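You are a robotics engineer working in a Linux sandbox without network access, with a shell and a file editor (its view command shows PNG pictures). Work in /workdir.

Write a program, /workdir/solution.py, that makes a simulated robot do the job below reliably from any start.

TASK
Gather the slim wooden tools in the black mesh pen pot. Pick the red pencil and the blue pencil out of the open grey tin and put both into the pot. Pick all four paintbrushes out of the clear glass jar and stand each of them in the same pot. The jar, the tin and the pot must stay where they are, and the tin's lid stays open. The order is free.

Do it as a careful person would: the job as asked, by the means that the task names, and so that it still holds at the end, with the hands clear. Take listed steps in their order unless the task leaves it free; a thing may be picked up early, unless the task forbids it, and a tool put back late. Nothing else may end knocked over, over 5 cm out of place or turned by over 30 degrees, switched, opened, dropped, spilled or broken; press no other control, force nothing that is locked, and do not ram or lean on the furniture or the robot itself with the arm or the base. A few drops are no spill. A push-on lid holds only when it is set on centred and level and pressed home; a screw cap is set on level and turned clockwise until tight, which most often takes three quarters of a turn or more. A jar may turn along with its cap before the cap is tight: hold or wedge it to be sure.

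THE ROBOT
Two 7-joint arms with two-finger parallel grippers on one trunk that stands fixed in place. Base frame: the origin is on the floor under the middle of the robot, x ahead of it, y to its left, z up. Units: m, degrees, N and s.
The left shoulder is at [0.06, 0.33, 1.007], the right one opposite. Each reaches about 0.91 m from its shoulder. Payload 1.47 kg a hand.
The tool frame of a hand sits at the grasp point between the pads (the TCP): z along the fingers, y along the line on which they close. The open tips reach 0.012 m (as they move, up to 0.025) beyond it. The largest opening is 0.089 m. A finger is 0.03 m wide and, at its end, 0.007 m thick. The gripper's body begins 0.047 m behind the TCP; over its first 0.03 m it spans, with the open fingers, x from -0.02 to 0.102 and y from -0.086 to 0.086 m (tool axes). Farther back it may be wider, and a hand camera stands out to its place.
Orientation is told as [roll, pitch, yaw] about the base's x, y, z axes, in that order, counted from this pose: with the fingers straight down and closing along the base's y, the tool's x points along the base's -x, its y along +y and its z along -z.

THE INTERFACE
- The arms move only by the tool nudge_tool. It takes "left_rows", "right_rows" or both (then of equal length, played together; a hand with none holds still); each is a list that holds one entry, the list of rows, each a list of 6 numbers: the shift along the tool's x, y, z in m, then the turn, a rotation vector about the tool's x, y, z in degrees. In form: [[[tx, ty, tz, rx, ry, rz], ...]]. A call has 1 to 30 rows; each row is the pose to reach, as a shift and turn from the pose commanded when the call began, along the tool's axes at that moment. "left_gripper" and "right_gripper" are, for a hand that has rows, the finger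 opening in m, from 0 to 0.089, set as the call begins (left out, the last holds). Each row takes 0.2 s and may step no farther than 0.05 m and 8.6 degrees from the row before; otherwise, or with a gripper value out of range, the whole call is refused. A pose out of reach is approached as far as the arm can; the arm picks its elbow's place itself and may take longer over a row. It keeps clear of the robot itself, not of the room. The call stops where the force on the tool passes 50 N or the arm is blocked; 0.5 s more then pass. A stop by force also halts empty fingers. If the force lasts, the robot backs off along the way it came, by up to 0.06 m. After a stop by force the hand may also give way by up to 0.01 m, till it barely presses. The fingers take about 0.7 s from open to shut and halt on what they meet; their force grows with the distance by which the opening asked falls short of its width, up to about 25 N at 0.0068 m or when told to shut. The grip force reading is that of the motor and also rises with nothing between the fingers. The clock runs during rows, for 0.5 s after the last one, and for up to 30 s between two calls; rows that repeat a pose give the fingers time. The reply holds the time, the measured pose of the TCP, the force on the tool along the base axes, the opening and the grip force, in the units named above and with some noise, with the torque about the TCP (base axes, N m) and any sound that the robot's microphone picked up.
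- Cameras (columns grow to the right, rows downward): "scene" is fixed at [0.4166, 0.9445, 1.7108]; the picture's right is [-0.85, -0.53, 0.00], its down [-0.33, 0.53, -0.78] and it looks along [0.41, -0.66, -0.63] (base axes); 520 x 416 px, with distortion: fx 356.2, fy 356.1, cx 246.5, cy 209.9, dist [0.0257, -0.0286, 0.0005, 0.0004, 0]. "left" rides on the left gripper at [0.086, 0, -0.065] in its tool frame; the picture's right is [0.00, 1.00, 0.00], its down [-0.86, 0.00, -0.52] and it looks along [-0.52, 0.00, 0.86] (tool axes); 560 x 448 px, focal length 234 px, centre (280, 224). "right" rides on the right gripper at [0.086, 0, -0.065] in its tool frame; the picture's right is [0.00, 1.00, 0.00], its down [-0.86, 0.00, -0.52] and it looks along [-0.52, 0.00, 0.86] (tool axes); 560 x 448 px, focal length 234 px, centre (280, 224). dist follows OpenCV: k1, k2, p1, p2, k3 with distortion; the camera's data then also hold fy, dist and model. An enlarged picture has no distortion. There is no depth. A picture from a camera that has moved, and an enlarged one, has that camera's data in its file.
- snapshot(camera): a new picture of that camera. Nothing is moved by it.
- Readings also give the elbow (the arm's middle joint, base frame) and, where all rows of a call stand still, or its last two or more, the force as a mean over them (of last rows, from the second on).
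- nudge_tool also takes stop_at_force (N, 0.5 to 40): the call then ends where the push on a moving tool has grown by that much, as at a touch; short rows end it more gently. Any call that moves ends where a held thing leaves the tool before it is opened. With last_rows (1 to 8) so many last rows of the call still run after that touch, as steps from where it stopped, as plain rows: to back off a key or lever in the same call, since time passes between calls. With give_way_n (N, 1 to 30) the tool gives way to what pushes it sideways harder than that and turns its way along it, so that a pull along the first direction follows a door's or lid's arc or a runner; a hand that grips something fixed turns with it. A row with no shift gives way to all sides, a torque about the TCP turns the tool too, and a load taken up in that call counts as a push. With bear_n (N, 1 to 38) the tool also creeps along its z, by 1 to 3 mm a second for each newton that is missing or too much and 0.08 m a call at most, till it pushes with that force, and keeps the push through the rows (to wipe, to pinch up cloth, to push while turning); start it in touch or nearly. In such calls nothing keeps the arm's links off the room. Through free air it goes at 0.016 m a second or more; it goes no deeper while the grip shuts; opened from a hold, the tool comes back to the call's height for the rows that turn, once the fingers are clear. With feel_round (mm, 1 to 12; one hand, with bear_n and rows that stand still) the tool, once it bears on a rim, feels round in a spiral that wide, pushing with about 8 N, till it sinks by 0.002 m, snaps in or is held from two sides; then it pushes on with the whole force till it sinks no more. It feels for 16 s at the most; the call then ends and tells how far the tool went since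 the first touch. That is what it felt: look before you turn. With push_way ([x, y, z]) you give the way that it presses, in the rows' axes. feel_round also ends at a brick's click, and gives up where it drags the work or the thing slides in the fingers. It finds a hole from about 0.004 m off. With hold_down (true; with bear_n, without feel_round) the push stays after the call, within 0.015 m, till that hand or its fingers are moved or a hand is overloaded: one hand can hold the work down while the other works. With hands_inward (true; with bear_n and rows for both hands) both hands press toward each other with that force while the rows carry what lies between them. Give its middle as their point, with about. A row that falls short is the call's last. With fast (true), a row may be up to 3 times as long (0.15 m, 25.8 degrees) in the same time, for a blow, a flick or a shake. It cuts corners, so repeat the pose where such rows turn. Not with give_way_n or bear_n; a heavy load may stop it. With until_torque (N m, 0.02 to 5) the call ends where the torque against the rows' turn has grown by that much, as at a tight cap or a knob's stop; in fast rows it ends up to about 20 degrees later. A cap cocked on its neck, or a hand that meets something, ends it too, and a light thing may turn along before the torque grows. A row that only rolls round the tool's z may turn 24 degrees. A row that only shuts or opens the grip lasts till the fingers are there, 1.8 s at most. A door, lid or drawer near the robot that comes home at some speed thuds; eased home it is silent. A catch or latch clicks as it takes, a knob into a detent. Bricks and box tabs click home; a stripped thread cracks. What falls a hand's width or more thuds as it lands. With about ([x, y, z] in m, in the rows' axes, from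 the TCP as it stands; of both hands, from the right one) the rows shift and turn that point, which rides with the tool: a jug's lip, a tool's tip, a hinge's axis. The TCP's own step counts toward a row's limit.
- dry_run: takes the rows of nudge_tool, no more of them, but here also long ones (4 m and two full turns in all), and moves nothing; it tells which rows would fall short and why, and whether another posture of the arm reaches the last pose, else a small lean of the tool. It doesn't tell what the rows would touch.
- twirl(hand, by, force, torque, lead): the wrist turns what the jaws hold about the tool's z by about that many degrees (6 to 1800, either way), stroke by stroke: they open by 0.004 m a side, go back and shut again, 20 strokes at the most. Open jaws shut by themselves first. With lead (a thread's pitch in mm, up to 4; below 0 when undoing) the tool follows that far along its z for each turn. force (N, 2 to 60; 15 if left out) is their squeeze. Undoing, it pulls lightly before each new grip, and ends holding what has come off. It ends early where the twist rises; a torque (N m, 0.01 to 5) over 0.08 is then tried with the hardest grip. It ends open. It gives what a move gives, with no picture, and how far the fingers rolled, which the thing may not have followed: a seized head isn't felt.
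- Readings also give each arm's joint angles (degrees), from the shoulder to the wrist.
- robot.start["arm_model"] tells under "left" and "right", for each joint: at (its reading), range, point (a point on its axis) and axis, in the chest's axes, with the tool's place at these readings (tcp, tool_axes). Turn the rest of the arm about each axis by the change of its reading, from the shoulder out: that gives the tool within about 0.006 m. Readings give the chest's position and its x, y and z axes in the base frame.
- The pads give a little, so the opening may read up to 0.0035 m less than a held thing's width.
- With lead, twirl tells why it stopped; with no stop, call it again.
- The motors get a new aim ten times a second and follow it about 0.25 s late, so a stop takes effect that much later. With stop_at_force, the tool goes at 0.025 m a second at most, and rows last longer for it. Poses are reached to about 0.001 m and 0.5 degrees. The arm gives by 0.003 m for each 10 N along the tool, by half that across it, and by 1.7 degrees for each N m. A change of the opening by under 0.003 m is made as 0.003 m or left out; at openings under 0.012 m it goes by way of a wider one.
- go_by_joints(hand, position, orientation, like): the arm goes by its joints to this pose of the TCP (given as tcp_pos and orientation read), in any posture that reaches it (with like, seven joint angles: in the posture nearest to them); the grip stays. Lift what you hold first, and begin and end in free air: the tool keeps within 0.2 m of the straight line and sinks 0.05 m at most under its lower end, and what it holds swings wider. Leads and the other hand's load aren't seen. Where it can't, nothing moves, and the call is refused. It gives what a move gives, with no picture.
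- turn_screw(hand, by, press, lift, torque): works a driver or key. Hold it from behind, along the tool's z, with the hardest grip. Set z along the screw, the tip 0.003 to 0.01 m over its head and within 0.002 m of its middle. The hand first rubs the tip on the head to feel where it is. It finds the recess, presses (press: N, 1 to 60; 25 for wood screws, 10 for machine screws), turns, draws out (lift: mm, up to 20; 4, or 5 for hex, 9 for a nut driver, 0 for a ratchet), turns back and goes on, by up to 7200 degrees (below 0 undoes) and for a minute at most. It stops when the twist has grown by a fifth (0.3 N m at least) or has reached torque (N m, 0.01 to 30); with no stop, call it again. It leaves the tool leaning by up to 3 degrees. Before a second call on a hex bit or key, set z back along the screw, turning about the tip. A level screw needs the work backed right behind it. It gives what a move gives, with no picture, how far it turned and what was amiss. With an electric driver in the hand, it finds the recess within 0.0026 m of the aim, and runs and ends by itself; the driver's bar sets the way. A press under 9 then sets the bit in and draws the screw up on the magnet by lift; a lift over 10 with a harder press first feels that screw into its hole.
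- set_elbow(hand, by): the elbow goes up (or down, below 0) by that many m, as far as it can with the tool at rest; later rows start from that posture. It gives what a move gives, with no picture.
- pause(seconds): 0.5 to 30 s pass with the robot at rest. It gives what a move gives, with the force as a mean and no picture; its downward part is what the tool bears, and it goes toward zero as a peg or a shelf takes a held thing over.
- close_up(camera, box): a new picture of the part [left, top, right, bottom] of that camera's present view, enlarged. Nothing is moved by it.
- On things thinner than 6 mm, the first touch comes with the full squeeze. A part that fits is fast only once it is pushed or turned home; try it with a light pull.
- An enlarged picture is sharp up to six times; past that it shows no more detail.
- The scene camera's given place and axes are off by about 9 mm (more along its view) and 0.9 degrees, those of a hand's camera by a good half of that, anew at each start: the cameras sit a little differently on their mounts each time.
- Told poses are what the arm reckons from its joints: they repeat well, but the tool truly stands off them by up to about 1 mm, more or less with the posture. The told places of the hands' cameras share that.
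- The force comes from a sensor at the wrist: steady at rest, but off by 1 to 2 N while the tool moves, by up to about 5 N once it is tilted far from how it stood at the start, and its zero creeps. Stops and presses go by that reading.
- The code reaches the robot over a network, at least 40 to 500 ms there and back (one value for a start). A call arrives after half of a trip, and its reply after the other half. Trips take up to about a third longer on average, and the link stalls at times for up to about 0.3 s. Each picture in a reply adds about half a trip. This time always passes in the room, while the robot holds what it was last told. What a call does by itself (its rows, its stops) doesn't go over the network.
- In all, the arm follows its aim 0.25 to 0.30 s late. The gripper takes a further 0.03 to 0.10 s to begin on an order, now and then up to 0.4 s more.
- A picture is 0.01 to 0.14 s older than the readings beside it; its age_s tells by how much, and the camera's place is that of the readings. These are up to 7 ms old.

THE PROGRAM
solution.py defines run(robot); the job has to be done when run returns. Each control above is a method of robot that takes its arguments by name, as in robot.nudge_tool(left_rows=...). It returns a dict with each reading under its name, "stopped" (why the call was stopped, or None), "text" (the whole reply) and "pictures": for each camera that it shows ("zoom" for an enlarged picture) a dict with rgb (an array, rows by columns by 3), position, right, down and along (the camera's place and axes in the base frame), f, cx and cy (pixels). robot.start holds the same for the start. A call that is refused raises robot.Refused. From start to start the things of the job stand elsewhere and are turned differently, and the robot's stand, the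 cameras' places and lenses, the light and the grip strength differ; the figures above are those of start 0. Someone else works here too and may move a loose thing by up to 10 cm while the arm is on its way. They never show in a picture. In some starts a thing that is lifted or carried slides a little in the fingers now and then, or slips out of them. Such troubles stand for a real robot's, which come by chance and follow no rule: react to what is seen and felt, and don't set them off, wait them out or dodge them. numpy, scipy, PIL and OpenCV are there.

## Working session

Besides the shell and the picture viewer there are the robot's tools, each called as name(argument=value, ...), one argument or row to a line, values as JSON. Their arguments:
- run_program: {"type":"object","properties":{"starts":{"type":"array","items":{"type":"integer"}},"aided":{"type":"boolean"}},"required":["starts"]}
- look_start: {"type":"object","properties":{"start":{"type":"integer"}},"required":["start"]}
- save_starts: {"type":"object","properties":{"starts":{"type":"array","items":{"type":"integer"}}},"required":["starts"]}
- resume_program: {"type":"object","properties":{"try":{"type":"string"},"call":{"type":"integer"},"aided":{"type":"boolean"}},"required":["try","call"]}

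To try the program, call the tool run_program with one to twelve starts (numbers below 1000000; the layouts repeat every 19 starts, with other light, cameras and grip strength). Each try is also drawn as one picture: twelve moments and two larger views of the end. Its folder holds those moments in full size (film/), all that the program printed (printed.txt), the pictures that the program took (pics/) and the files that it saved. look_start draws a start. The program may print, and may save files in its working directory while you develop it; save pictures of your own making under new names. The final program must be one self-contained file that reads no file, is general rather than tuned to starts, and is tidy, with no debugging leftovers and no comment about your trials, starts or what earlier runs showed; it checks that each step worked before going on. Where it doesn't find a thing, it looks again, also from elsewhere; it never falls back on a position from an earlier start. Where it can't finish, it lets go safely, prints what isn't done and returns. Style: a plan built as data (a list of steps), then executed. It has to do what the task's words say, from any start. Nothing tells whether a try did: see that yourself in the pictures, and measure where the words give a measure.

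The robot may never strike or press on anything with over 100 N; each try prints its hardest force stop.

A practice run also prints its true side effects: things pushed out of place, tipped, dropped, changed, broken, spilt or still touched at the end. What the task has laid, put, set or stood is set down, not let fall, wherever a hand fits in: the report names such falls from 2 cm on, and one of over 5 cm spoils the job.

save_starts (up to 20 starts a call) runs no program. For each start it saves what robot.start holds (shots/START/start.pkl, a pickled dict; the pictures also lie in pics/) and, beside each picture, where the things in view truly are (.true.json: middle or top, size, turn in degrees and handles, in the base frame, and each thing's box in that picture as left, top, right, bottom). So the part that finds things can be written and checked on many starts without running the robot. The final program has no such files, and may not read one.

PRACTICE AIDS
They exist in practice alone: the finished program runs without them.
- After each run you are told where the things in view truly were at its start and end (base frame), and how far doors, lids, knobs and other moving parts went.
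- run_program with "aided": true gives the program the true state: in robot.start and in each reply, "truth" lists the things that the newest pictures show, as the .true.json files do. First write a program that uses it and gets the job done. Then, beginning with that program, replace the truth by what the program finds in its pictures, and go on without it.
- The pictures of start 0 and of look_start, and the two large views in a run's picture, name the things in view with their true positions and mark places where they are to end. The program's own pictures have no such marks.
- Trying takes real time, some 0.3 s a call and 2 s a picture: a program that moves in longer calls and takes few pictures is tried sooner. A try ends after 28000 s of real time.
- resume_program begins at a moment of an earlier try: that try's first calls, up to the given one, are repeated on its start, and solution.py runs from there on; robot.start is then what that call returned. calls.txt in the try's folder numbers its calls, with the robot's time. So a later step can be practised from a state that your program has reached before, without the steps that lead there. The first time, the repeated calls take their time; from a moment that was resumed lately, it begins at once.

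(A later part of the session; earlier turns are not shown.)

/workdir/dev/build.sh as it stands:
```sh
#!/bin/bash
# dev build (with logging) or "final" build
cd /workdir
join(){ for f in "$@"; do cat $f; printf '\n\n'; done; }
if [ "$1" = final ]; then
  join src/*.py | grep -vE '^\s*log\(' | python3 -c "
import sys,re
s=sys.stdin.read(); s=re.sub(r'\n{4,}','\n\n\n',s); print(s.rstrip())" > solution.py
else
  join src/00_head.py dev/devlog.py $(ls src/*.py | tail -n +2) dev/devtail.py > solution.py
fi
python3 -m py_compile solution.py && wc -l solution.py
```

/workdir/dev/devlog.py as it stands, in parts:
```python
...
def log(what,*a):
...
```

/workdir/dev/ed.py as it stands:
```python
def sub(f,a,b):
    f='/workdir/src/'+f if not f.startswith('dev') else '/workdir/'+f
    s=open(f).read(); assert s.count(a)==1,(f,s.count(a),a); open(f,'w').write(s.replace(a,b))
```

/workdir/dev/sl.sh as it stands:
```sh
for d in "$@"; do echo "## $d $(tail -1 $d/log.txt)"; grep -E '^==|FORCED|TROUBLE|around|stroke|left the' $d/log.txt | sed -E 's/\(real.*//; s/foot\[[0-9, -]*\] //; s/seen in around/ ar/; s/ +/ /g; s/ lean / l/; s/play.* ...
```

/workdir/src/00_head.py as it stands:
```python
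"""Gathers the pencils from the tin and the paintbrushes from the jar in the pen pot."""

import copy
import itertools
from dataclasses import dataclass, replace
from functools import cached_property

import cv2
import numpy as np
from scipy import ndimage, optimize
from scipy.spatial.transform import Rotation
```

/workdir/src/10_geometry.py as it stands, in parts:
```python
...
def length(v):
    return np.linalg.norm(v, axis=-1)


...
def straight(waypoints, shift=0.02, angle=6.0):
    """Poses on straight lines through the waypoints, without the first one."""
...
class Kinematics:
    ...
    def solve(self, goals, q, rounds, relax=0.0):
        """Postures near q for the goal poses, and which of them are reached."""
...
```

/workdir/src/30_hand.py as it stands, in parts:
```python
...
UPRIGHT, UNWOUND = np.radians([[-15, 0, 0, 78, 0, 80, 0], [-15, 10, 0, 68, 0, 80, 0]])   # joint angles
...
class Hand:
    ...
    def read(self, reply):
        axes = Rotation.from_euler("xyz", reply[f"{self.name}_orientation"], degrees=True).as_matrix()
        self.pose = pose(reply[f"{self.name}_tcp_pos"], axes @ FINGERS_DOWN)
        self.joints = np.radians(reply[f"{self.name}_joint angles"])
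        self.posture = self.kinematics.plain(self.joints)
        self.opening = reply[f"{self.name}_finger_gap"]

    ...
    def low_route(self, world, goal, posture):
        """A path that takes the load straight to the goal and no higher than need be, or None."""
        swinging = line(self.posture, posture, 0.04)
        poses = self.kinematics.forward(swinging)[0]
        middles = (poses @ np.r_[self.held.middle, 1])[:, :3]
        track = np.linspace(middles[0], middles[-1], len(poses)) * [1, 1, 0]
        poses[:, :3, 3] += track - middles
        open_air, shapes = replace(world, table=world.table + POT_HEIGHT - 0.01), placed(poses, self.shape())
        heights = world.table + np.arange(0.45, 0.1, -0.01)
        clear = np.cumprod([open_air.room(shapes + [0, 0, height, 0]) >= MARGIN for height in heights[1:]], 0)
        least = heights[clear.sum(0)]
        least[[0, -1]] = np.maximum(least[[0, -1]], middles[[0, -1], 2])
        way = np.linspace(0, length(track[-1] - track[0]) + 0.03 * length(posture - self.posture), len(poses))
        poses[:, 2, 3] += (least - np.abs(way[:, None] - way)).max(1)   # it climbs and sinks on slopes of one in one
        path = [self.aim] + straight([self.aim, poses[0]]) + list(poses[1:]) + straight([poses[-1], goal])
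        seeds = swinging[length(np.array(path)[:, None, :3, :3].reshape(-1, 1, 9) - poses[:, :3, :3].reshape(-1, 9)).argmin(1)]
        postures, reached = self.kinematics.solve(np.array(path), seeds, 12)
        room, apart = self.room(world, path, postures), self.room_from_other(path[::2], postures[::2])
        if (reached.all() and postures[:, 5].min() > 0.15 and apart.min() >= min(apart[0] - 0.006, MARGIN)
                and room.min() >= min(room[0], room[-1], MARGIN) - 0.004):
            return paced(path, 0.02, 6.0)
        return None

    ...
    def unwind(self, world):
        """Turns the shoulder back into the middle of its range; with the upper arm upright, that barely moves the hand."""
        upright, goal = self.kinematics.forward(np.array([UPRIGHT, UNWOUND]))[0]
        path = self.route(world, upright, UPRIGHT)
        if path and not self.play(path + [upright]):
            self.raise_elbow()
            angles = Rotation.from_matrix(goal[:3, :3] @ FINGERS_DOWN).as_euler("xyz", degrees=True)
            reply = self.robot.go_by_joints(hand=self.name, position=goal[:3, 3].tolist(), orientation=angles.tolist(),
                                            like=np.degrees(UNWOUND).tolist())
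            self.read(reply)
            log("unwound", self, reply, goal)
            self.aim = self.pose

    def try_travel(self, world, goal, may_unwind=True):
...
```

```bash
cd /workdir && python3 - <<'E'
exec(open('dev/ed.py').read())
sub('30_hand.py','''        seeds = swinging[length(np.array(path)[:, None, :3, :3].reshape(-1, 1, 9) - poses[:, :3, :3].reshape(-1, 9)).argmin(1)]
        postures, reached = self.kinematics.solve(np.array(path), seeds, 12)
''','''        postures, reached = self.kinematics.solve(np.array(path), seeds, 12)
''')
sub('30_hand.py','''        path = [self.aim] + straight([self.aim, poses[0]]) + list(poses[1:]) + straight([poses[-1], goal])
''','''        rise, sink = [self.aim] + straight([self.aim, poses[0]]), straight([poses[-1], goal])
        path = rise + list(poses[1:]) + sink
        seeds = np.pad(swinging, ((len(rise) - 1, len(sink)), (0, 0)), "edge")
''')
sub('30_hand.py','''            reply = self.robot.go_by_joints(hand=self.name, position=goal[:3, 3].tolist(), orientation=angles.tolist(),
                                            like=np.degrees(UNWOUND).tolist())
            self.read(reply)
            log("unwound", self, reply, goal)
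            self.aim = self.pose
''','''            with contextlib.suppress(self.robot.Refused):   # a wound-up arm can still work
                reply = self.robot.go_by_joints(hand=self.name, position=goal[:3, 3].tolist(),
                                                orientation=angles.tolist(), like=np.degrees(UNWOUND).tolist())
                self.read(reply)
                log("unwound", self, reply, goal)
                self.aim = self.pose
''')
sub('00_head.py','import copy\n','import contextlib\nimport copy\n')
E
cat dev/t_path.py | head -40; dev/build.sh
```

```text
exec(open('/workdir/dev/rl.py').read())
exec(open('/workdir/dev/t_g.py').read().rsplit("if __name__",1)[0].split('\n',1)[1])
A=pickle.load(open('dev/plans.pkl','rb')); ax=[np.full((208,316,3),255,np.uint8) for _ in range(20)]; stats=[]
P=lambda p:(int((.43-p[1])*400),int((.9-p[0])*400))
for a,x in zip(A,ax):
    hands=mkhands(a[0]['k'])
    for e in filter(None,a):
        for h in hands:
            h.aim=h.pose=pointing([0.42,0.45*h.side,1.17],-60*h.side,15); h.posture=h.kinematics.postures([h.pose])[0][0]; h.opening=0.007; h.held=None
        w=World(.8,e['pot'],e['jar'],e['tin'],tuple(st(s) for s in e['known'])); s=st(e['stick']); h=hands[e['hand']=='right']; h.held=st(e['held'])
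        h.aim=h.pose=shifted(e['gpose'],way_out(w,s)); h.posture=h.kinematics.follow(e['gq'],straight([e['gpose'],h.pose]))[-1]
        goal=Reach(h,e['ppose'],e['pq'],st(e['place']),h.held,0).over_rim(HOVER); q=h.kinematics.postures([goal])[0][0]; t0=time.time(); path=h.low_route(w,goal,q); TT=time.time()-t0
        if path is None: print('fallback',e['k'],s.name,end='; '); path=h.route(w,goal,q)
        if path is None: print('no route',e['k'],s.name); continue
        S=[h.held.moved(T) for T in [h.aim]+path]; m=np.array([t.middle for t in S]); low=np.array([min(t.foot[2],t.top[2]) for t in S])-.8
        [cv2.circle(x,P(q),2,cv2.applyColorMap(np.uint8([[np.clip((z-.08)/.22,0,1)*255]]),cv2.COLORMAP_JET)[0,0,::-1].tolist(),-1) for q,z in zip(m,low)]; stats.append((s.kind is BRUSH,len(path),low.mean(),low.max(),length(np.diff(m,axis=0)).sum(),length(m[-1]-m[0])))
    t=w.tin[:3,3]; cv2.rectangle(x,P(t-[.065,.095,0]),P(t+[.065,.095,0]),(0,0,0)); cv2.line(x,P(t+[.09,-.095,0]),P(t+[.09,.095,0]),(0,0,0),2)
    cv2.circle(x,P(w.pot),16,(0,0,0)); cv2.circle(x,P(w.jar),13,(0,0,0)); cv2.line(x,P([t[0]-.147,.5]),P([t[0]-.147,-.5]),(255,0,0)); cv2.putText(x,str(a[0]['k']),(4,16),0,.5,(0,0,0)); x[:,-1]=128; x[-1]=128
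Image.fromarray(np.vstack([np.hstack(ax[i:i+5]) for i in range(0,20,5)])).save('dev/m.png'); S=np.array(stats)
for b in(0,1): print('brush' if b else 'pencil','rows, mean low, max low, length, chord',S[S[:,0]==b][:,1:].mean(0),S[S[:,0]==b][:,1:].max(0))
2004 solution.py
```

```bash
cd /workdir && time python3 dev/t_path.py
```

```text
fallback 12 black brush; pencil rows, mean low, max low, length, chord [24.      0.1178  0.151   0.4263  0.3906] [26.      0.1184  0.151   0.469   0.4359]
brush rows, mean low, max low, length, chord [29.875   0.1915  0.2428  0.3039  0.2071] [53.      0.2331  0.3     0.4681  0.2544]
real	0m5.078s
user	0m5.235s
sys	0m0.044s
```

run_program(
  starts=[80,81,82,83,84,85,88,89,90,95,98,91],
  aided=true,
)

```text
start 80: the program ran to its end; ended at 658 s after 280 calls; force stops 0; side effects: none; picture: runs/030_start80/film.png
truly, at the start (base frame, m): art brush middle [0.581, -0.23, 0.926], turned -72.0 degrees; pen pot top [0.614, -0.044, 0.804], turned -52.0 degrees; display stand middle [1.203, 0.605, 0.935], turned -90.0 degrees; art brush middle [0.592, -0.224, 0.926], turned -40.0 degrees; art brush middle [0.597, -0.207, 0.926], turned 7.0 degrees; art brush middle [0.59, -0.197, 0.924], turned 4.0 degrees; pencil middle [0.572, 0.27, 0.806], turned -90.0 degrees; pencil middle [0.538, 0.27, 0.806], turned -90.0 degrees; cash tin lid middle [0.656, 0.27, 0.924], turned to 105.0 degrees (shut 0.0, open 105.0); pen pot middle [0.614, -0.044, 0.849], turned -52.0 degrees; cash tin middle [0.572, 0.27, 0.829], turned -90.0 degrees
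truly, at the end (base frame, m): art brush middle [0.644, -0.033, 0.897], turned 6.0 degrees; pen pot top [0.615, -0.044, 0.804], turned -53.0 degrees; display stand middle [1.203, 0.605, 0.935], turned -90.0 degrees; art brush middle [0.641, -0.024, 0.9], turned 6.0 degrees; art brush middle [0.637, -0.067, 0.899], turned -21.0 degrees; art brush middle [0.642, -0.04, 0.901], turned 4.0 degrees; pencil middle [0.633, -0.05, 0.877], turned 16.0 degrees; pencil middle [0.635, -0.057, 0.879], turned 16.0 degrees; cash tin lid middle [0.656, 0.27, 0.924], turned to 105.0 degrees (shut 0.0, open 105.0); brush jar middle [0.575, -0.21, 0.875], turned -90.0 degrees; cash tin middle [0.572, 0.27, 0.829], turned -90.0 degrees
truly, parts that move: cash tin lid turns from 0 (shut) to 105 (open) degrees: 105 at the start, 105 to 105 on the way, 105 at the end; tag topper punch lever turns from 0 (shut) to 11 (open) degrees: -0 at the start, -0 to -0 on the way, -0 at the end

start 81: the program ran to its end; ended at 686 s after 275 calls; force stops 0; side effects: none; picture: runs/030_start81/film.png
truly, at the start (base frame, m): art brush middle [0.631, -0.23, 0.926], turned -72.0 degrees; pen pot top [0.634, -0.064, 0.804], turned 83.0 degrees; display stand middle [1.235, 0.604, 0.935], turned 95.0 degrees; art brush middle [0.642, -0.224, 0.926], turned -40.0 degrees; art brush middle [0.647, -0.207, 0.926], turned 7.0 degrees; art brush middle [0.64, -0.197, 0.924], turned 4.0 degrees; pencil middle [0.622, 0.27, 0.806], turned -90.0 degrees; pencil middle [0.588, 0.27, 0.806], turned -90.0 degrees; cash tin lid middle [0.706, 0.27, 0.924], turned to 105.0 degrees (shut 0.0, open 105.0); cash tin middle [0.622, 0.27, 0.829], turned -90.0 degrees; pen pot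 middle [0.634, -0.064, 0.849], turned 83.0 degrees
truly, at the end (base frame, m): art brush middle [0.665, -0.065, 0.897], turned 8.0 degrees; pen pot top [0.634, -0.064, 0.804], turned 83.0 degrees; display stand middle [1.235, 0.604, 0.935], turned 95.0 degrees; art brush middle [0.663, -0.073, 0.899], turned 3.0 degrees; art brush middle [0.658, -0.044, 0.9], turned 11.0 degrees; art brush middle [0.661, -0.082, 0.901], turned -4.0 degrees; pencil middle [0.65, -0.061, 0.876], turned 10.0 degrees; pencil middle [0.649, -0.053, 0.876], turned 10.0 degrees; cash tin lid middle [0.706, 0.27, 0.924], turned to 105.0 degrees (shut 0.0, open 105.0); brush jar middle [0.625, -0.21, 0.875], turned -90.0 degrees; cash tin middle [0.622, 0.27, 0.829], turned -90.0 degrees
truly, parts that move: cash tin lid turns from 0 (shut) to 105 (open) degrees: 105 at the start, 105 to 105 on the way, 105 at the end; tag topper punch lever turns from 0 (shut) to 11 (open) degrees: -0 at the start, -0 to -0 on the way, -0 at the end

start 82: the program ran to its end; ended at 697 s after 269 calls; force stops 0; side effects: none; picture: runs/030_start82/film.png
truly, at the start (base frame, m): art brush middle [0.581, -0.28, 0.926], turned -72.0 degrees; pen pot top [0.546, -0.049, 0.804], turned -58.0 degrees; display stand middle [1.203, 0.555, 0.935], turned -90.0 degrees; art brush middle [0.592, -0.274, 0.926], turned -40.0 degrees; art brush middle [0.597, -0.257, 0.926], turned 7.0 degrees; art brush middle [0.59, -0.247, 0.924], turned 4.0 degrees; pencil middle [0.572, 0.22, 0.806], turned -90.0 degrees; pencil middle [0.538, 0.22, 0.806], turned -90.0 degrees; pen pot middle [0.546, -0.049, 0.849], turned -58.0 degrees; cash tin lid middle [0.656, 0.22, 0.924],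 turned to 105.0 degrees (shut 0.0, open 105.0); brush jar middle [0.575, -0.26, 0.875], turned -90.0 degrees; cash tin middle [0.572, 0.22, 0.829], turned -90.0 degrees
truly, at the end (base frame, m): art brush middle [0.577, -0.052, 0.897], turned 6.0 degrees; pen pot top [0.546, -0.049, 0.804], turned -58.0 degrees; display stand middle [1.203, 0.555, 0.935], turned -90.0 degrees; art brush middle [0.575, -0.06, 0.899], turned 1.0 degrees; art brush middle [0.571, -0.042, 0.901], turned -5.0 degrees; art brush middle [0.573, -0.067, 0.901], turned -3.0 degrees; pencil middle [0.562, -0.048, 0.876], turned 9.0 degrees; pencil middle [0.563, -0.034, 0.879], turned -4.0 degrees; brush jar middle [0.575, -0.26, 0.875], turned -90.0 degrees; cash tin lid middle [0.657, 0.22, 0.924], turned to 105.0 degrees (shut 0.0, open 105.0); cash tin middle [0.573, 0.22, 0.829], turned -90.0 degrees
truly, parts that move: cash tin lid turns from 0 (shut) to 105 (open) degrees: 105 at the start, 105 to 105 on the way, 105 at the end; tag topper punch lever turns from 0 (shut) to 11 (open) degrees: -0 at the start, -0 to -0 on the way, -0 at the end

start 83: the program ran to its end; ended at 774 s after 322 calls; force stops 0; side effects: none; picture: runs/030_start83/film.png
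truly, at the start (base frame, m): art brush middle [0.581, -0.23, 0.926], turned -72.0 degrees; pen pot top [0.631, -0.065, 0.804], turned -50.0 degrees; display stand middle [1.236, 0.654, 0.935], turned 91.0 degrees; art brush middle [0.592, -0.224, 0.926], turned -40.0 degrees; art brush middle [0.597, -0.207, 0.926], turned 7.0 degrees; art brush middle [0.59, -0.197, 0.924], turned 4.0 degrees; pencil middle [0.572, 0.27, 0.806], turned -90.0 degrees; pencil middle [0.538, 0.27, 0.806], turned -90.0 degrees; cash tin lid middle [0.656, 0.27, 0.924], turned to 105.0 degrees (shut 0.0, open 105.0); cash tin middle [0.572, 0.27, 0.829], turned -90.0 degrees; pen pot middle [0.631, -0.065, 0.849], turned -50.0 degrees
truly, at the end (base frame, m): art brush middle [0.662, -0.067, 0.897], turned 7.0 degrees; pen pot top [0.631, -0.065, 0.804], turned -50.0 degrees; display stand middle [1.236, 0.654, 0.935], turned 91.0 degrees; art brush middle [0.652, -0.041, 0.899], turned 21.0 degrees; art brush middle [0.661, -0.076, 0.899], turned 4.0 degrees; art brush middle [0.659, -0.083, 0.901], turned 0.0 degrees; pencil middle [0.647, -0.063, 0.876], turned 10.0 degrees; pencil middle [0.65, -0.049, 0.88], turned -11.0 degrees; cash tin lid middle [0.657, 0.27, 0.924], turned to 105.0 degrees (shut 0.0, open 105.0); brush jar middle [0.575, -0.21, 0.875], turned -90.0 degrees; cash tin middle [0.573, 0.27, 0.829], turned -90.0 degrees
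truly, parts that move: cash tin lid turns from 0 (shut) to 105 (open) degrees: 105 at the start, 105 to 105 on the way, 105 at the end; tag topper punch lever turns from 0 (shut) to 11 (open) degrees: -0 at the start, -0 to -0 on the way, -0 at the end

start 84: the program ran to its end; ended at 611 s after 266 calls; force stops 0; side effects: none; picture: runs/030_start84/film.png
truly, at the start (base frame, m): art brush middle [0.581, -0.23, 0.926], turned -72.0 degrees; pen pot top [0.699, 0.101, 0.804], turned -95.0 degrees; display stand middle [1.203, 0.605, 0.935], turned -90.0 degrees; art brush middle [0.592, -0.224, 0.926], turned -40.0 degrees; art brush middle [0.597, -0.207, 0.926], turned 7.0 degrees; art brush middle [0.59, -0.197, 0.924], turned 4.0 degrees; pencil middle [0.572, 0.27, 0.806], turned -90.0 degrees; pencil middle [0.538, 0.27, 0.806], turned -90.0 degrees; brush jar middle [0.575, -0.21, 0.875], turned -90.0 degrees; cash tin lid middle [0.656, 0.27, 0.924], turned to 105.0 degrees (shut 0.0, open 105.0); cash tin middle [0.572, 0.27, 0.829], turned -90.0 degrees
truly, at the end (base frame, m): art brush middle [0.727, 0.115, 0.896], turned 22.0 degrees; pen pot top [0.7, 0.101, 0.804], turned -95.0 degrees; display stand middle [1.203, 0.605, 0.935], turned -90.0 degrees; art brush middle [0.722, 0.121, 0.898], turned 28.0 degrees; art brush middle [0.718, 0.127, 0.899], turned 36.0 degrees; art brush middle [0.711, 0.133, 0.901], turned 34.0 degrees; pencil middle [0.717, 0.102, 0.876], turned 22.0 degrees; pencil middle [0.721, 0.094, 0.878], turned 25.0 degrees; cash tin lid middle [0.656, 0.27, 0.924], turned to 105.0 degrees (shut 0.0, open 105.0); brush jar middle [0.575, -0.21, 0.875], turned -90.0 degrees; cash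 tin middle [0.572, 0.27, 0.829], turned -90.0 degrees
truly, parts that move: cash tin lid turns from 0 (shut) to 105 (open) degrees: 105 at the start, 105 to 105 on the way, 105 at the end; tag topper punch lever turns from 0 (shut) to 11 (open) degrees: -0 at the start, -0 to -0 on the way, -0 at the end

start 85: the program ran to its end; ended at 649 s after 286 calls; force stops 0; side effects: none; picture: runs/030_start85/film.png
truly, at the start (base frame, m): art brush middle [0.681, -0.23, 0.926], turned -72.0 degrees; pen pot top [0.575, -0.178, 0.804], turned -170.0 degrees; display stand middle [1.334, 0.611, 0.935], turned -94.0 degrees; art brush middle [0.692, -0.224, 0.926], turned -40.0 degrees; art brush middle [0.697, -0.207, 0.926], turned 7.0 degrees; art brush middle [0.69, -0.197, 0.924], turned 4.0 degrees; pencil middle [0.672, 0.27, 0.806], turned -90.0 degrees; pencil middle [0.638, 0.27, 0.806], turned -90.0 degrees; pen pot middle [0.575, -0.178, 0.849], turned -170.0 degrees
truly, at the end (base frame, m): art brush middle [0.605, -0.169, 0.897], turned 0.0 degrees; pen pot top [0.575, -0.178, 0.804], turned -170.0 degrees; display stand middle [1.334, 0.611, 0.935], turned -94.0 degrees; art brush middle [0.602, -0.161, 0.899], turned 2.0 degrees; art brush middle [0.599, -0.181, 0.9], turned 2.0 degrees; art brush middle [0.599, -0.201, 0.9], turned -14.0 degrees; pencil middle [0.591, -0.177, 0.876], turned -1.0 degrees; pencil middle [0.593, -0.191, 0.878], turned 9.0 degrees
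truly, parts that move: cash tin lid turns from 0 (shut) to 105 (open) degrees: 105 at the start, 105 to 105 on the way, 105 at the end; tag topper punch lever turns from 0 (shut) to 11 (open) degrees: -0 at the start, -0 to -0 on the way, -0 at the end

start 88: the program ran to its end; ended at 644 s after 271 calls; force stops 0; side effects: none; picture: runs/030_start88/film.png
truly, at the start (base frame, m): art brush middle [0.631, -0.23, 0.926], turned -72.0 degrees; pen pot top [0.696, -0.087, 0.804], turned 100.0 degrees; display stand middle [1.253, 0.605, 0.935], turned -90.0 degrees; art brush middle [0.642, -0.224, 0.926], turned -40.0 degrees; art brush middle [0.647, -0.207, 0.926], turned 7.0 degrees; art brush middle [0.64, -0.197, 0.924], turned 4.0 degrees; pencil middle [0.622, 0.27, 0.806], turned -90.0 degrees; pencil middle [0.588, 0.27, 0.806], turned -90.0 degrees; cash tin lid middle [0.706, 0.27, 0.924], turned to 105.0 degrees (shut 0.0, open 105.0); cash tin middle [0.622, 0.27, 0.829], turned -90.0 degrees
truly, at the end (base frame, m): art brush middle [0.695, -0.118, 0.898], turned -73.0 degrees; display stand middle [1.253, 0.605, 0.935], turned -90.0 degrees; art brush middle [0.686, -0.118, 0.901], turned -77.0 degrees; art brush middle [0.716, -0.111, 0.898], turned -65.0 degrees; art brush middle [0.723, -0.097, 0.9], turned -43.0 degrees; pencil middle [0.698, -0.107, 0.878], turned -69.0 degrees; pencil middle [0.706, -0.103, 0.878], turned -71.0 degrees; cash tin lid middle [0.706, 0.27, 0.924], turned to 105.0 degrees (shut 0.0, open 105.0); brush jar middle [0.625, -0.21, 0.875], turned -90.0 degrees; cash tin middle [0.622, 0.27, 0.829], turned -90.0 degrees
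truly, parts that move: cash tin lid turns from 0 (shut) to 105 (open) degrees: 105 at the start, 105 to 105 on the way, 105 at the end; tag topper punch lever turns from 0 (shut) to 11 (open) degrees: -0 at the start, -0 to -0 on the way, -0 at the end

start 89: the program ran to its end; ended at 695 s after 279 calls; force stops 0; side effects: none; picture: runs/030_start89/film.png
truly, at the start (base frame, m): art brush middle [0.631, -0.28, 0.926], turned -72.0 degrees; pen pot top [0.547, -0.095, 0.804], turned -77.0 degrees; display stand middle [1.253, 0.555, 0.935], turned -90.0 degrees; art brush middle [0.642, -0.274, 0.926], turned -40.0 degrees; art brush middle [0.647, -0.257, 0.926], turned 7.0 degrees; art brush middle [0.64, -0.247, 0.924], turned 4.0 degrees; pencil middle [0.622, 0.22, 0.806], turned -90.0 degrees; pencil middle [0.588, 0.22, 0.806], turned -90.0 degrees; pen pot middle [0.547, -0.095, 0.849], turned -77.0 degrees; cash tin lid middle [0.706, 0.22, 0.924], turned to 105.0 degrees (shut 0.0, open 105.0); cash tin middle [0.622, 0.22, 0.829], turned -90.0 degrees
truly, at the end (base frame, m): art brush middle [0.576, -0.082, 0.898], turned 5.0 degrees; pen pot top [0.547, -0.095, 0.804], turned -77.0 degrees; display stand middle [1.253, 0.555, 0.935], turned -90.0 degrees; art brush middle [0.577, -0.104, 0.898], turned 0.0 degrees; art brush middle [0.571, -0.074, 0.9], turned 12.0 degrees; art brush middle [0.576, -0.112, 0.9], turned -2.0 degrees; pencil middle [0.563, -0.091, 0.876], turned 4.0 degrees; pencil middle [0.563, -0.098, 0.876], turned 4.0 degrees; brush jar middle [0.625, -0.26, 0.875], turned -90.0 degrees; cash tin lid middle [0.706, 0.22, 0.924], turned to 105.0 degrees (shut 0.0, open 105.0)
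truly, parts that move: cash tin lid turns from 0 (shut) to 105 (open) degrees: 105 at the start, 105 to 105 on the way, 105 at the end; tag topper punch lever turns from 0 (shut) to 11 (open) degrees: -0 at the start, -0 to -0 on the way, -0 at the end

start 90: the program ran to its end; ended at 752 s after 308 calls; force stops 0; side effects: none; picture: runs/030_start90/film.png
truly, at the start (base frame, m): art brush middle [0.681, -0.18, 0.926], turned -72.0 degrees; pen pot top [0.741, 0.126, 0.804], turned 138.0 degrees; display stand middle [1.309, 0.63, 0.935], turned -86.0 degrees; art brush middle [0.692, -0.174, 0.926], turned -40.0 degrees; art brush middle [0.697, -0.157, 0.926], turned 7.0 degrees; art brush middle [0.69, -0.147, 0.924], turned 4.0 degrees; pencil middle [0.672, 0.32, 0.806], turned -90.0 degrees; pencil middle [0.638, 0.32, 0.806], turned -90.0 degrees
truly, at the end (base frame, m): art brush middle [0.763, 0.151, 0.898], turned 26.0 degrees; pen pot top [0.741, 0.126, 0.804], turned 138.0 degrees; display stand middle [1.309, 0.63, 0.935], turned -86.0 degrees; art brush middle [0.771, 0.131, 0.898], turned 22.0 degrees; art brush middle [0.773, 0.122, 0.9], turned 22.0 degrees; art brush middle [0.756, 0.156, 0.902], turned 27.0 degrees; pencil middle [0.753, 0.138, 0.876], turned 25.0 degrees; pencil middle [0.757, 0.131, 0.876], turned 25.0 degrees; cash tin lid middle [0.756, 0.32, 0.924], turned to 105.0 degrees (shut 0.0, open 105.0)
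truly, parts that move: cash tin lid turns from 0 (shut) to 105 (open) degrees: 105 at the start, 105 to 105 on the way, 105 at the end; tag topper punch lever turns from 0 (shut) to 11 (open) degrees: -0 at the start, -0 to -0 on the way, -0 at the end

start 95: the program ran to its end; ended at 632 s after 276 calls; force stops 0; side effects: none; picture: runs/030_start95/film.png
truly, at the start (base frame, m): art brush middle [0.681, -0.28, 0.926], turned -72.0 degrees; pen pot top [0.579, -0.202, 0.804], turned 10.0 degrees; display stand middle [1.288, 0.561, 0.935], turned 101.0 degrees; art brush middle [0.692, -0.274, 0.926], turned -40.0 degrees; art brush middle [0.697, -0.257, 0.926], turned 7.0 degrees; art brush middle [0.69, -0.246, 0.924], turned 4.0 degrees; pencil middle [0.672, 0.22, 0.806], turned -90.0 degrees; pencil middle [0.638, 0.22, 0.806], turned -90.0 degrees; pen pot middle [0.579, -0.202, 0.849], turned 10.0 degrees; cash tin middle [0.672, 0.22, 0.829], turned -90.0 degrees; cash tin lid middle [0.756, 0.22, 0.924], turned to 105.0 degrees (shut 0.0, open 105.0)
truly, at the end (base frame, m): art brush middle [0.609, -0.214, 0.897], turned -11.0 degrees; pen pot top [0.581, -0.202, 0.804], turned 9.0 degrees; display stand middle [1.288, 0.561, 0.935], turned 101.0 degrees; art brush middle [0.606, -0.202, 0.9], turned -13.0 degrees; art brush middle [0.605, -0.222, 0.899], turned -13.0 degrees; art brush middle [0.612, -0.191, 0.9], turned -12.0 degrees; pencil middle [0.597, -0.206, 0.876], turned -7.0 degrees; pencil middle [0.599, -0.196, 0.877], turned -11.0 degrees; pen pot middle [0.581, -0.202, 0.849], turned 9.0 degrees; brush jar middle [0.675, -0.26, 0.875], turned -90.0 degrees
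truly, parts that move: cash tin lid turns from 0 (shut) to 105 (open) degrees: 105 at the start, 105 to 105 on the way, 105 at the end; tag topper punch lever turns from 0 (shut) to 11 (open) degrees: -0 at the start, -0 to -0 on the way, -0 at the end

start 98: the program ran to its end; ended at 679 s after 280 calls; force stops 0; side effects: none; picture: runs/030_start98/film.png
truly, at the start (base frame, m): art brush middle [0.681, -0.23, 0.926], turned -72.0 degrees; pen pot top [0.647, 0.079, 0.804], turned 141.0 degrees; display stand middle [1.303, 0.605, 0.935], turned -90.0 degrees; art brush middle [0.692, -0.224, 0.926], turned -40.0 degrees; art brush middle [0.697, -0.207, 0.926], turned 7.0 degrees; art brush middle [0.69, -0.197, 0.924], turned 4.0 degrees; pencil middle [0.672, 0.27, 0.806], turned -90.0 degrees; pencil middle [0.638, 0.27, 0.806], turned -90.0 degrees
truly, at the end (base frame, m): art brush middle [0.677, 0.084, 0.898], turned 25.0 degrees; pen pot top [0.647, 0.079, 0.804], turned 141.0 degrees; display stand middle [1.303, 0.605, 0.935], turned -90.0 degrees; art brush middle [0.667, 0.103, 0.898], turned 29.0 degrees; art brush middle [0.68, 0.075, 0.9], turned 26.0 degrees; art brush middle [0.661, 0.109, 0.901], turned 32.0 degrees; pencil middle [0.663, 0.084, 0.876], turned 29.0 degrees; pencil middle [0.659, 0.09, 0.876], turned 29.0 degrees
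truly, parts that move: cash tin lid turns from 0 (shut) to 105 (open) degrees: 105 at the start, 105 to 105 on the way, 105 at the end; tag topper punch lever turns from 0 (shut) to 11 (open) degrees: -0 at the start, -0 to -0 on the way, -0 at the end

start 91: the program ran to its end; ended at 669 s after 278 calls; force stops 0; side effects: none; picture: runs/030_start91/film.png
truly, at the start (base frame, m): art brush middle [0.631, -0.23, 0.926], turned -72.0 degrees; display stand middle [1.253, 0.605, 0.935], turned -90.0 degrees; art brush middle [0.642, -0.224, 0.926], turned -40.0 degrees; art brush middle [0.647, -0.207, 0.926], turned 7.0 degrees; art brush middle [0.64, -0.197, 0.924], turned 4.0 degrees; pencil middle [0.622, 0.27, 0.806], turned -90.0 degrees; pencil middle [0.588, 0.27, 0.806], turned -90.0 degrees
truly, at the end (base frame, m): art brush middle [0.649, 0.132, 0.898], turned 32.0 degrees; pen pot top [0.628, 0.108, 0.804], turned 155.0 degrees; display stand middle [1.253, 0.605, 0.935], turned -90.0 degrees; art brush middle [0.642, 0.138, 0.9], turned 35.0 degrees; art brush middle [0.651, 0.119, 0.901], turned 40.0 degrees; art brush middle [0.661, 0.112, 0.9], turned 33.0 degrees; pencil middle [0.641, 0.118, 0.876], turned 32.0 degrees; pencil middle [0.647, 0.109, 0.877], turned 38.0 degrees; cash tin lid middle [0.706, 0.27, 0.924], turned to 105.0 degrees (shut 0.0, open 105.0); brush jar middle [0.625, -0.21, 0.875], turned -90.0 degrees; cash tin middle [0.622, 0.27, 0.829], turned -90.0 degrees
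truly, parts that move: cash tin lid turns from 0 (shut) to 105 (open) degrees: 105 at the start, 105 to 105 on the way, 105 at the end; tag topper punch lever turns from 0 (shut) to 11 (open) degrees: -0 at the start, -0 to -0 on the way, -0 at the end
```

```bash
cd /workdir; W=500 bash dev/sl.sh runs/030_*
```

```text
## runs/030_start80 end real 1041 s

 |== find the pot, the jar and the tin 
 |== put pencil 1 of 2 into the pot 
 |== put pencil 2 of 2 into the pot 
 |== stand paintbrush 1 of 4 in the pot 
 |== stand paintbrush 2 of 4 in the pot 
 |== stand paintbrush 3 of 4 in the pot 
 |== stand paintbrush 4 of 4 in the pot 
 |== take the hands away 

## runs/030_start81 end real 976 s

 |== find the pot, the jar and the tin 
 |== put pencil 1 of 2 into the pot 
 |== put pencil 2 of 2 into the pot 
 |== stand paintbrush 1 of 4 in the pot 
 |== stand paintbrush 2 of 4 in the pot 
 |== stand paintbrush 3 of 4 in the pot 
 |== stand paintbrush 4 of 4 in the pot 
 |== take the hands away 

## runs/030_start82 end real 999 s

 |== find the pot, the jar and the tin 
 |== put pencil 1 of 2 into the pot 
 |== put pencil 2 of 2 into the pot 
 |== stand paintbrush 1 of 4 in the pot 
 |== stand paintbrush 2 of 4 in the pot 
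 |== stand paintbrush 3 of 4 in the pot 
 |== stand paintbrush 4 of 4 in the pot 
 |== take the hands away 

## runs/030_start83 end real 1134 s

 |== find the pot, the jar and the tin 
 |== put pencil 1 of 2 into the pot 
 |== put pencil 2 of 2 into the pot  | REAL SLIP | TROUBLE the left hand was stopped on its way | ar red pencil 0.99 mid[569, 230, 836] l68 to -67 | ar red pencil 1.00 mid[569, 229, 836] l68 to -68
 |== stand paintbrush 1 of 4 in the pot 
 |== stand paintbrush 2 of 4 in the pot 
 |== stand paintbrush 3 of 4 in the pot 
 |== stand paintbrush 4 of 4 in the pot 
 |== take the hands away 

## runs/030_start84 end real 923 s

 |== find the pot, the jar and the tin 
 |== put pencil 1 of 2 into the pot 
 |== put pencil 2 of 2 into the pot 
 |== stand paintbrush 1 of 4 in the pot 
 |== stand paintbrush 2 of 4 in the pot 
 |== stand paintbrush 3 of 4 in the pot 
 |== stand paintbrush 4 of 4 in the pot 
 |== take the hands away 

## runs/030_start85 end real 1027 s

 |== find the pot, the jar and the tin 
 |== put pencil 1 of 2 into the pot 
 |== put pencil 2 of 2 into the pot 
 |== stand paintbrush 1 of 4 in the pot 
 |== stand paintbrush 2 of 4 in the pot 
 |== stand paintbrush 3 of 4 in the pot 
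 |== stand paintbrush 4 of 4 in the pot 
 |== take the hands away 

## runs/030_start88 end real 952 s

 |== find the pot, the jar and the tin 
 |== put pencil 1 of 2 into the pot 
 |== put pencil 2 of 2 into the pot 
 |== stand paintbrush 1 of 4 in the pot 
 |== stand paintbrush 2 of 4 in the pot 
 |== stand paintbrush 3 of 4 in the pot 
 |== stand paintbrush 4 of 4 in the pot 
 |== take the hands away 

## runs/030_start89 end real 1086 s

 |== find the pot, the jar and the tin 
 |== put pencil 1 of 2 into the pot 
 |== put pencil 2 of 2 into the pot 
 |== stand paintbrush 1 of 4 in the pot 
 |== stand paintbrush 2 of 4 in the pot 
 |== stand paintbrush 3 of 4 in the pot 
 |== stand paintbrush 4 of 4 in the pot 
 |== take the hands away 

## runs/030_start90 end real 1128 s

 |== find the pot, the jar and the tin 
 |== put pencil 1 of 2 into the pot 
 |== put pencil 2 of 2 into the pot 
 |== stand paintbrush 1 of 4 in the pot 
 |== stand paintbrush 2 of 4 in the pot 
 |== stand paintbrush 3 of 4 in the pot 
 |== stand paintbrush 4 of 4 in the pot  | TROUBLE the red brush did not go down into the pot | TROUBLE the pot or the held tool has moved
 |== take the hands away 

## runs/030_start91 end real 1060 s

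 |== find the pot, the jar and the tin 
 |== put pencil 1 of 2 into the pot 
 |== put pencil 2 of 2 into the pot 
 |== stand paintbrush 1 of 4 in the pot 
 |== stand paintbrush 2 of 4 in the pot 
 |== stand paintbrush 3 of 4 in the pot 
 |== stand paintbrush 4 of 4 in the pot 
 |== take the hands away 

## runs/030_start95 end real 976 s

 |== find the pot, the jar and the tin 
 |== put pencil 1 of 2 into the pot 
 |== put pencil 2 of 2 into the pot 
 |== stand paintbrush 1 of 4 in the pot 
 |== stand paintbrush 2 of 4 in the pot 
 |== stand paintbrush 3 of 4 in the pot 
 |== stand paintbrush 4 of 4 in the pot 
 |== take the hands away 

## runs/030_start98 end real 1013 s

 |== find the pot, the jar and the tin 
 |== put pencil 1 of 2 into the pot 
 |== put pencil 2 of 2 into the pot 
 |== stand paintbrush 1 of 4 in the pot 
 |== stand paintbrush 2 of 4 in the pot 
 |== stand paintbrush 3 of 4 in the pot 
 |== stand paintbrush 4 of 4 in the pot 
 |== take the hands away 
```

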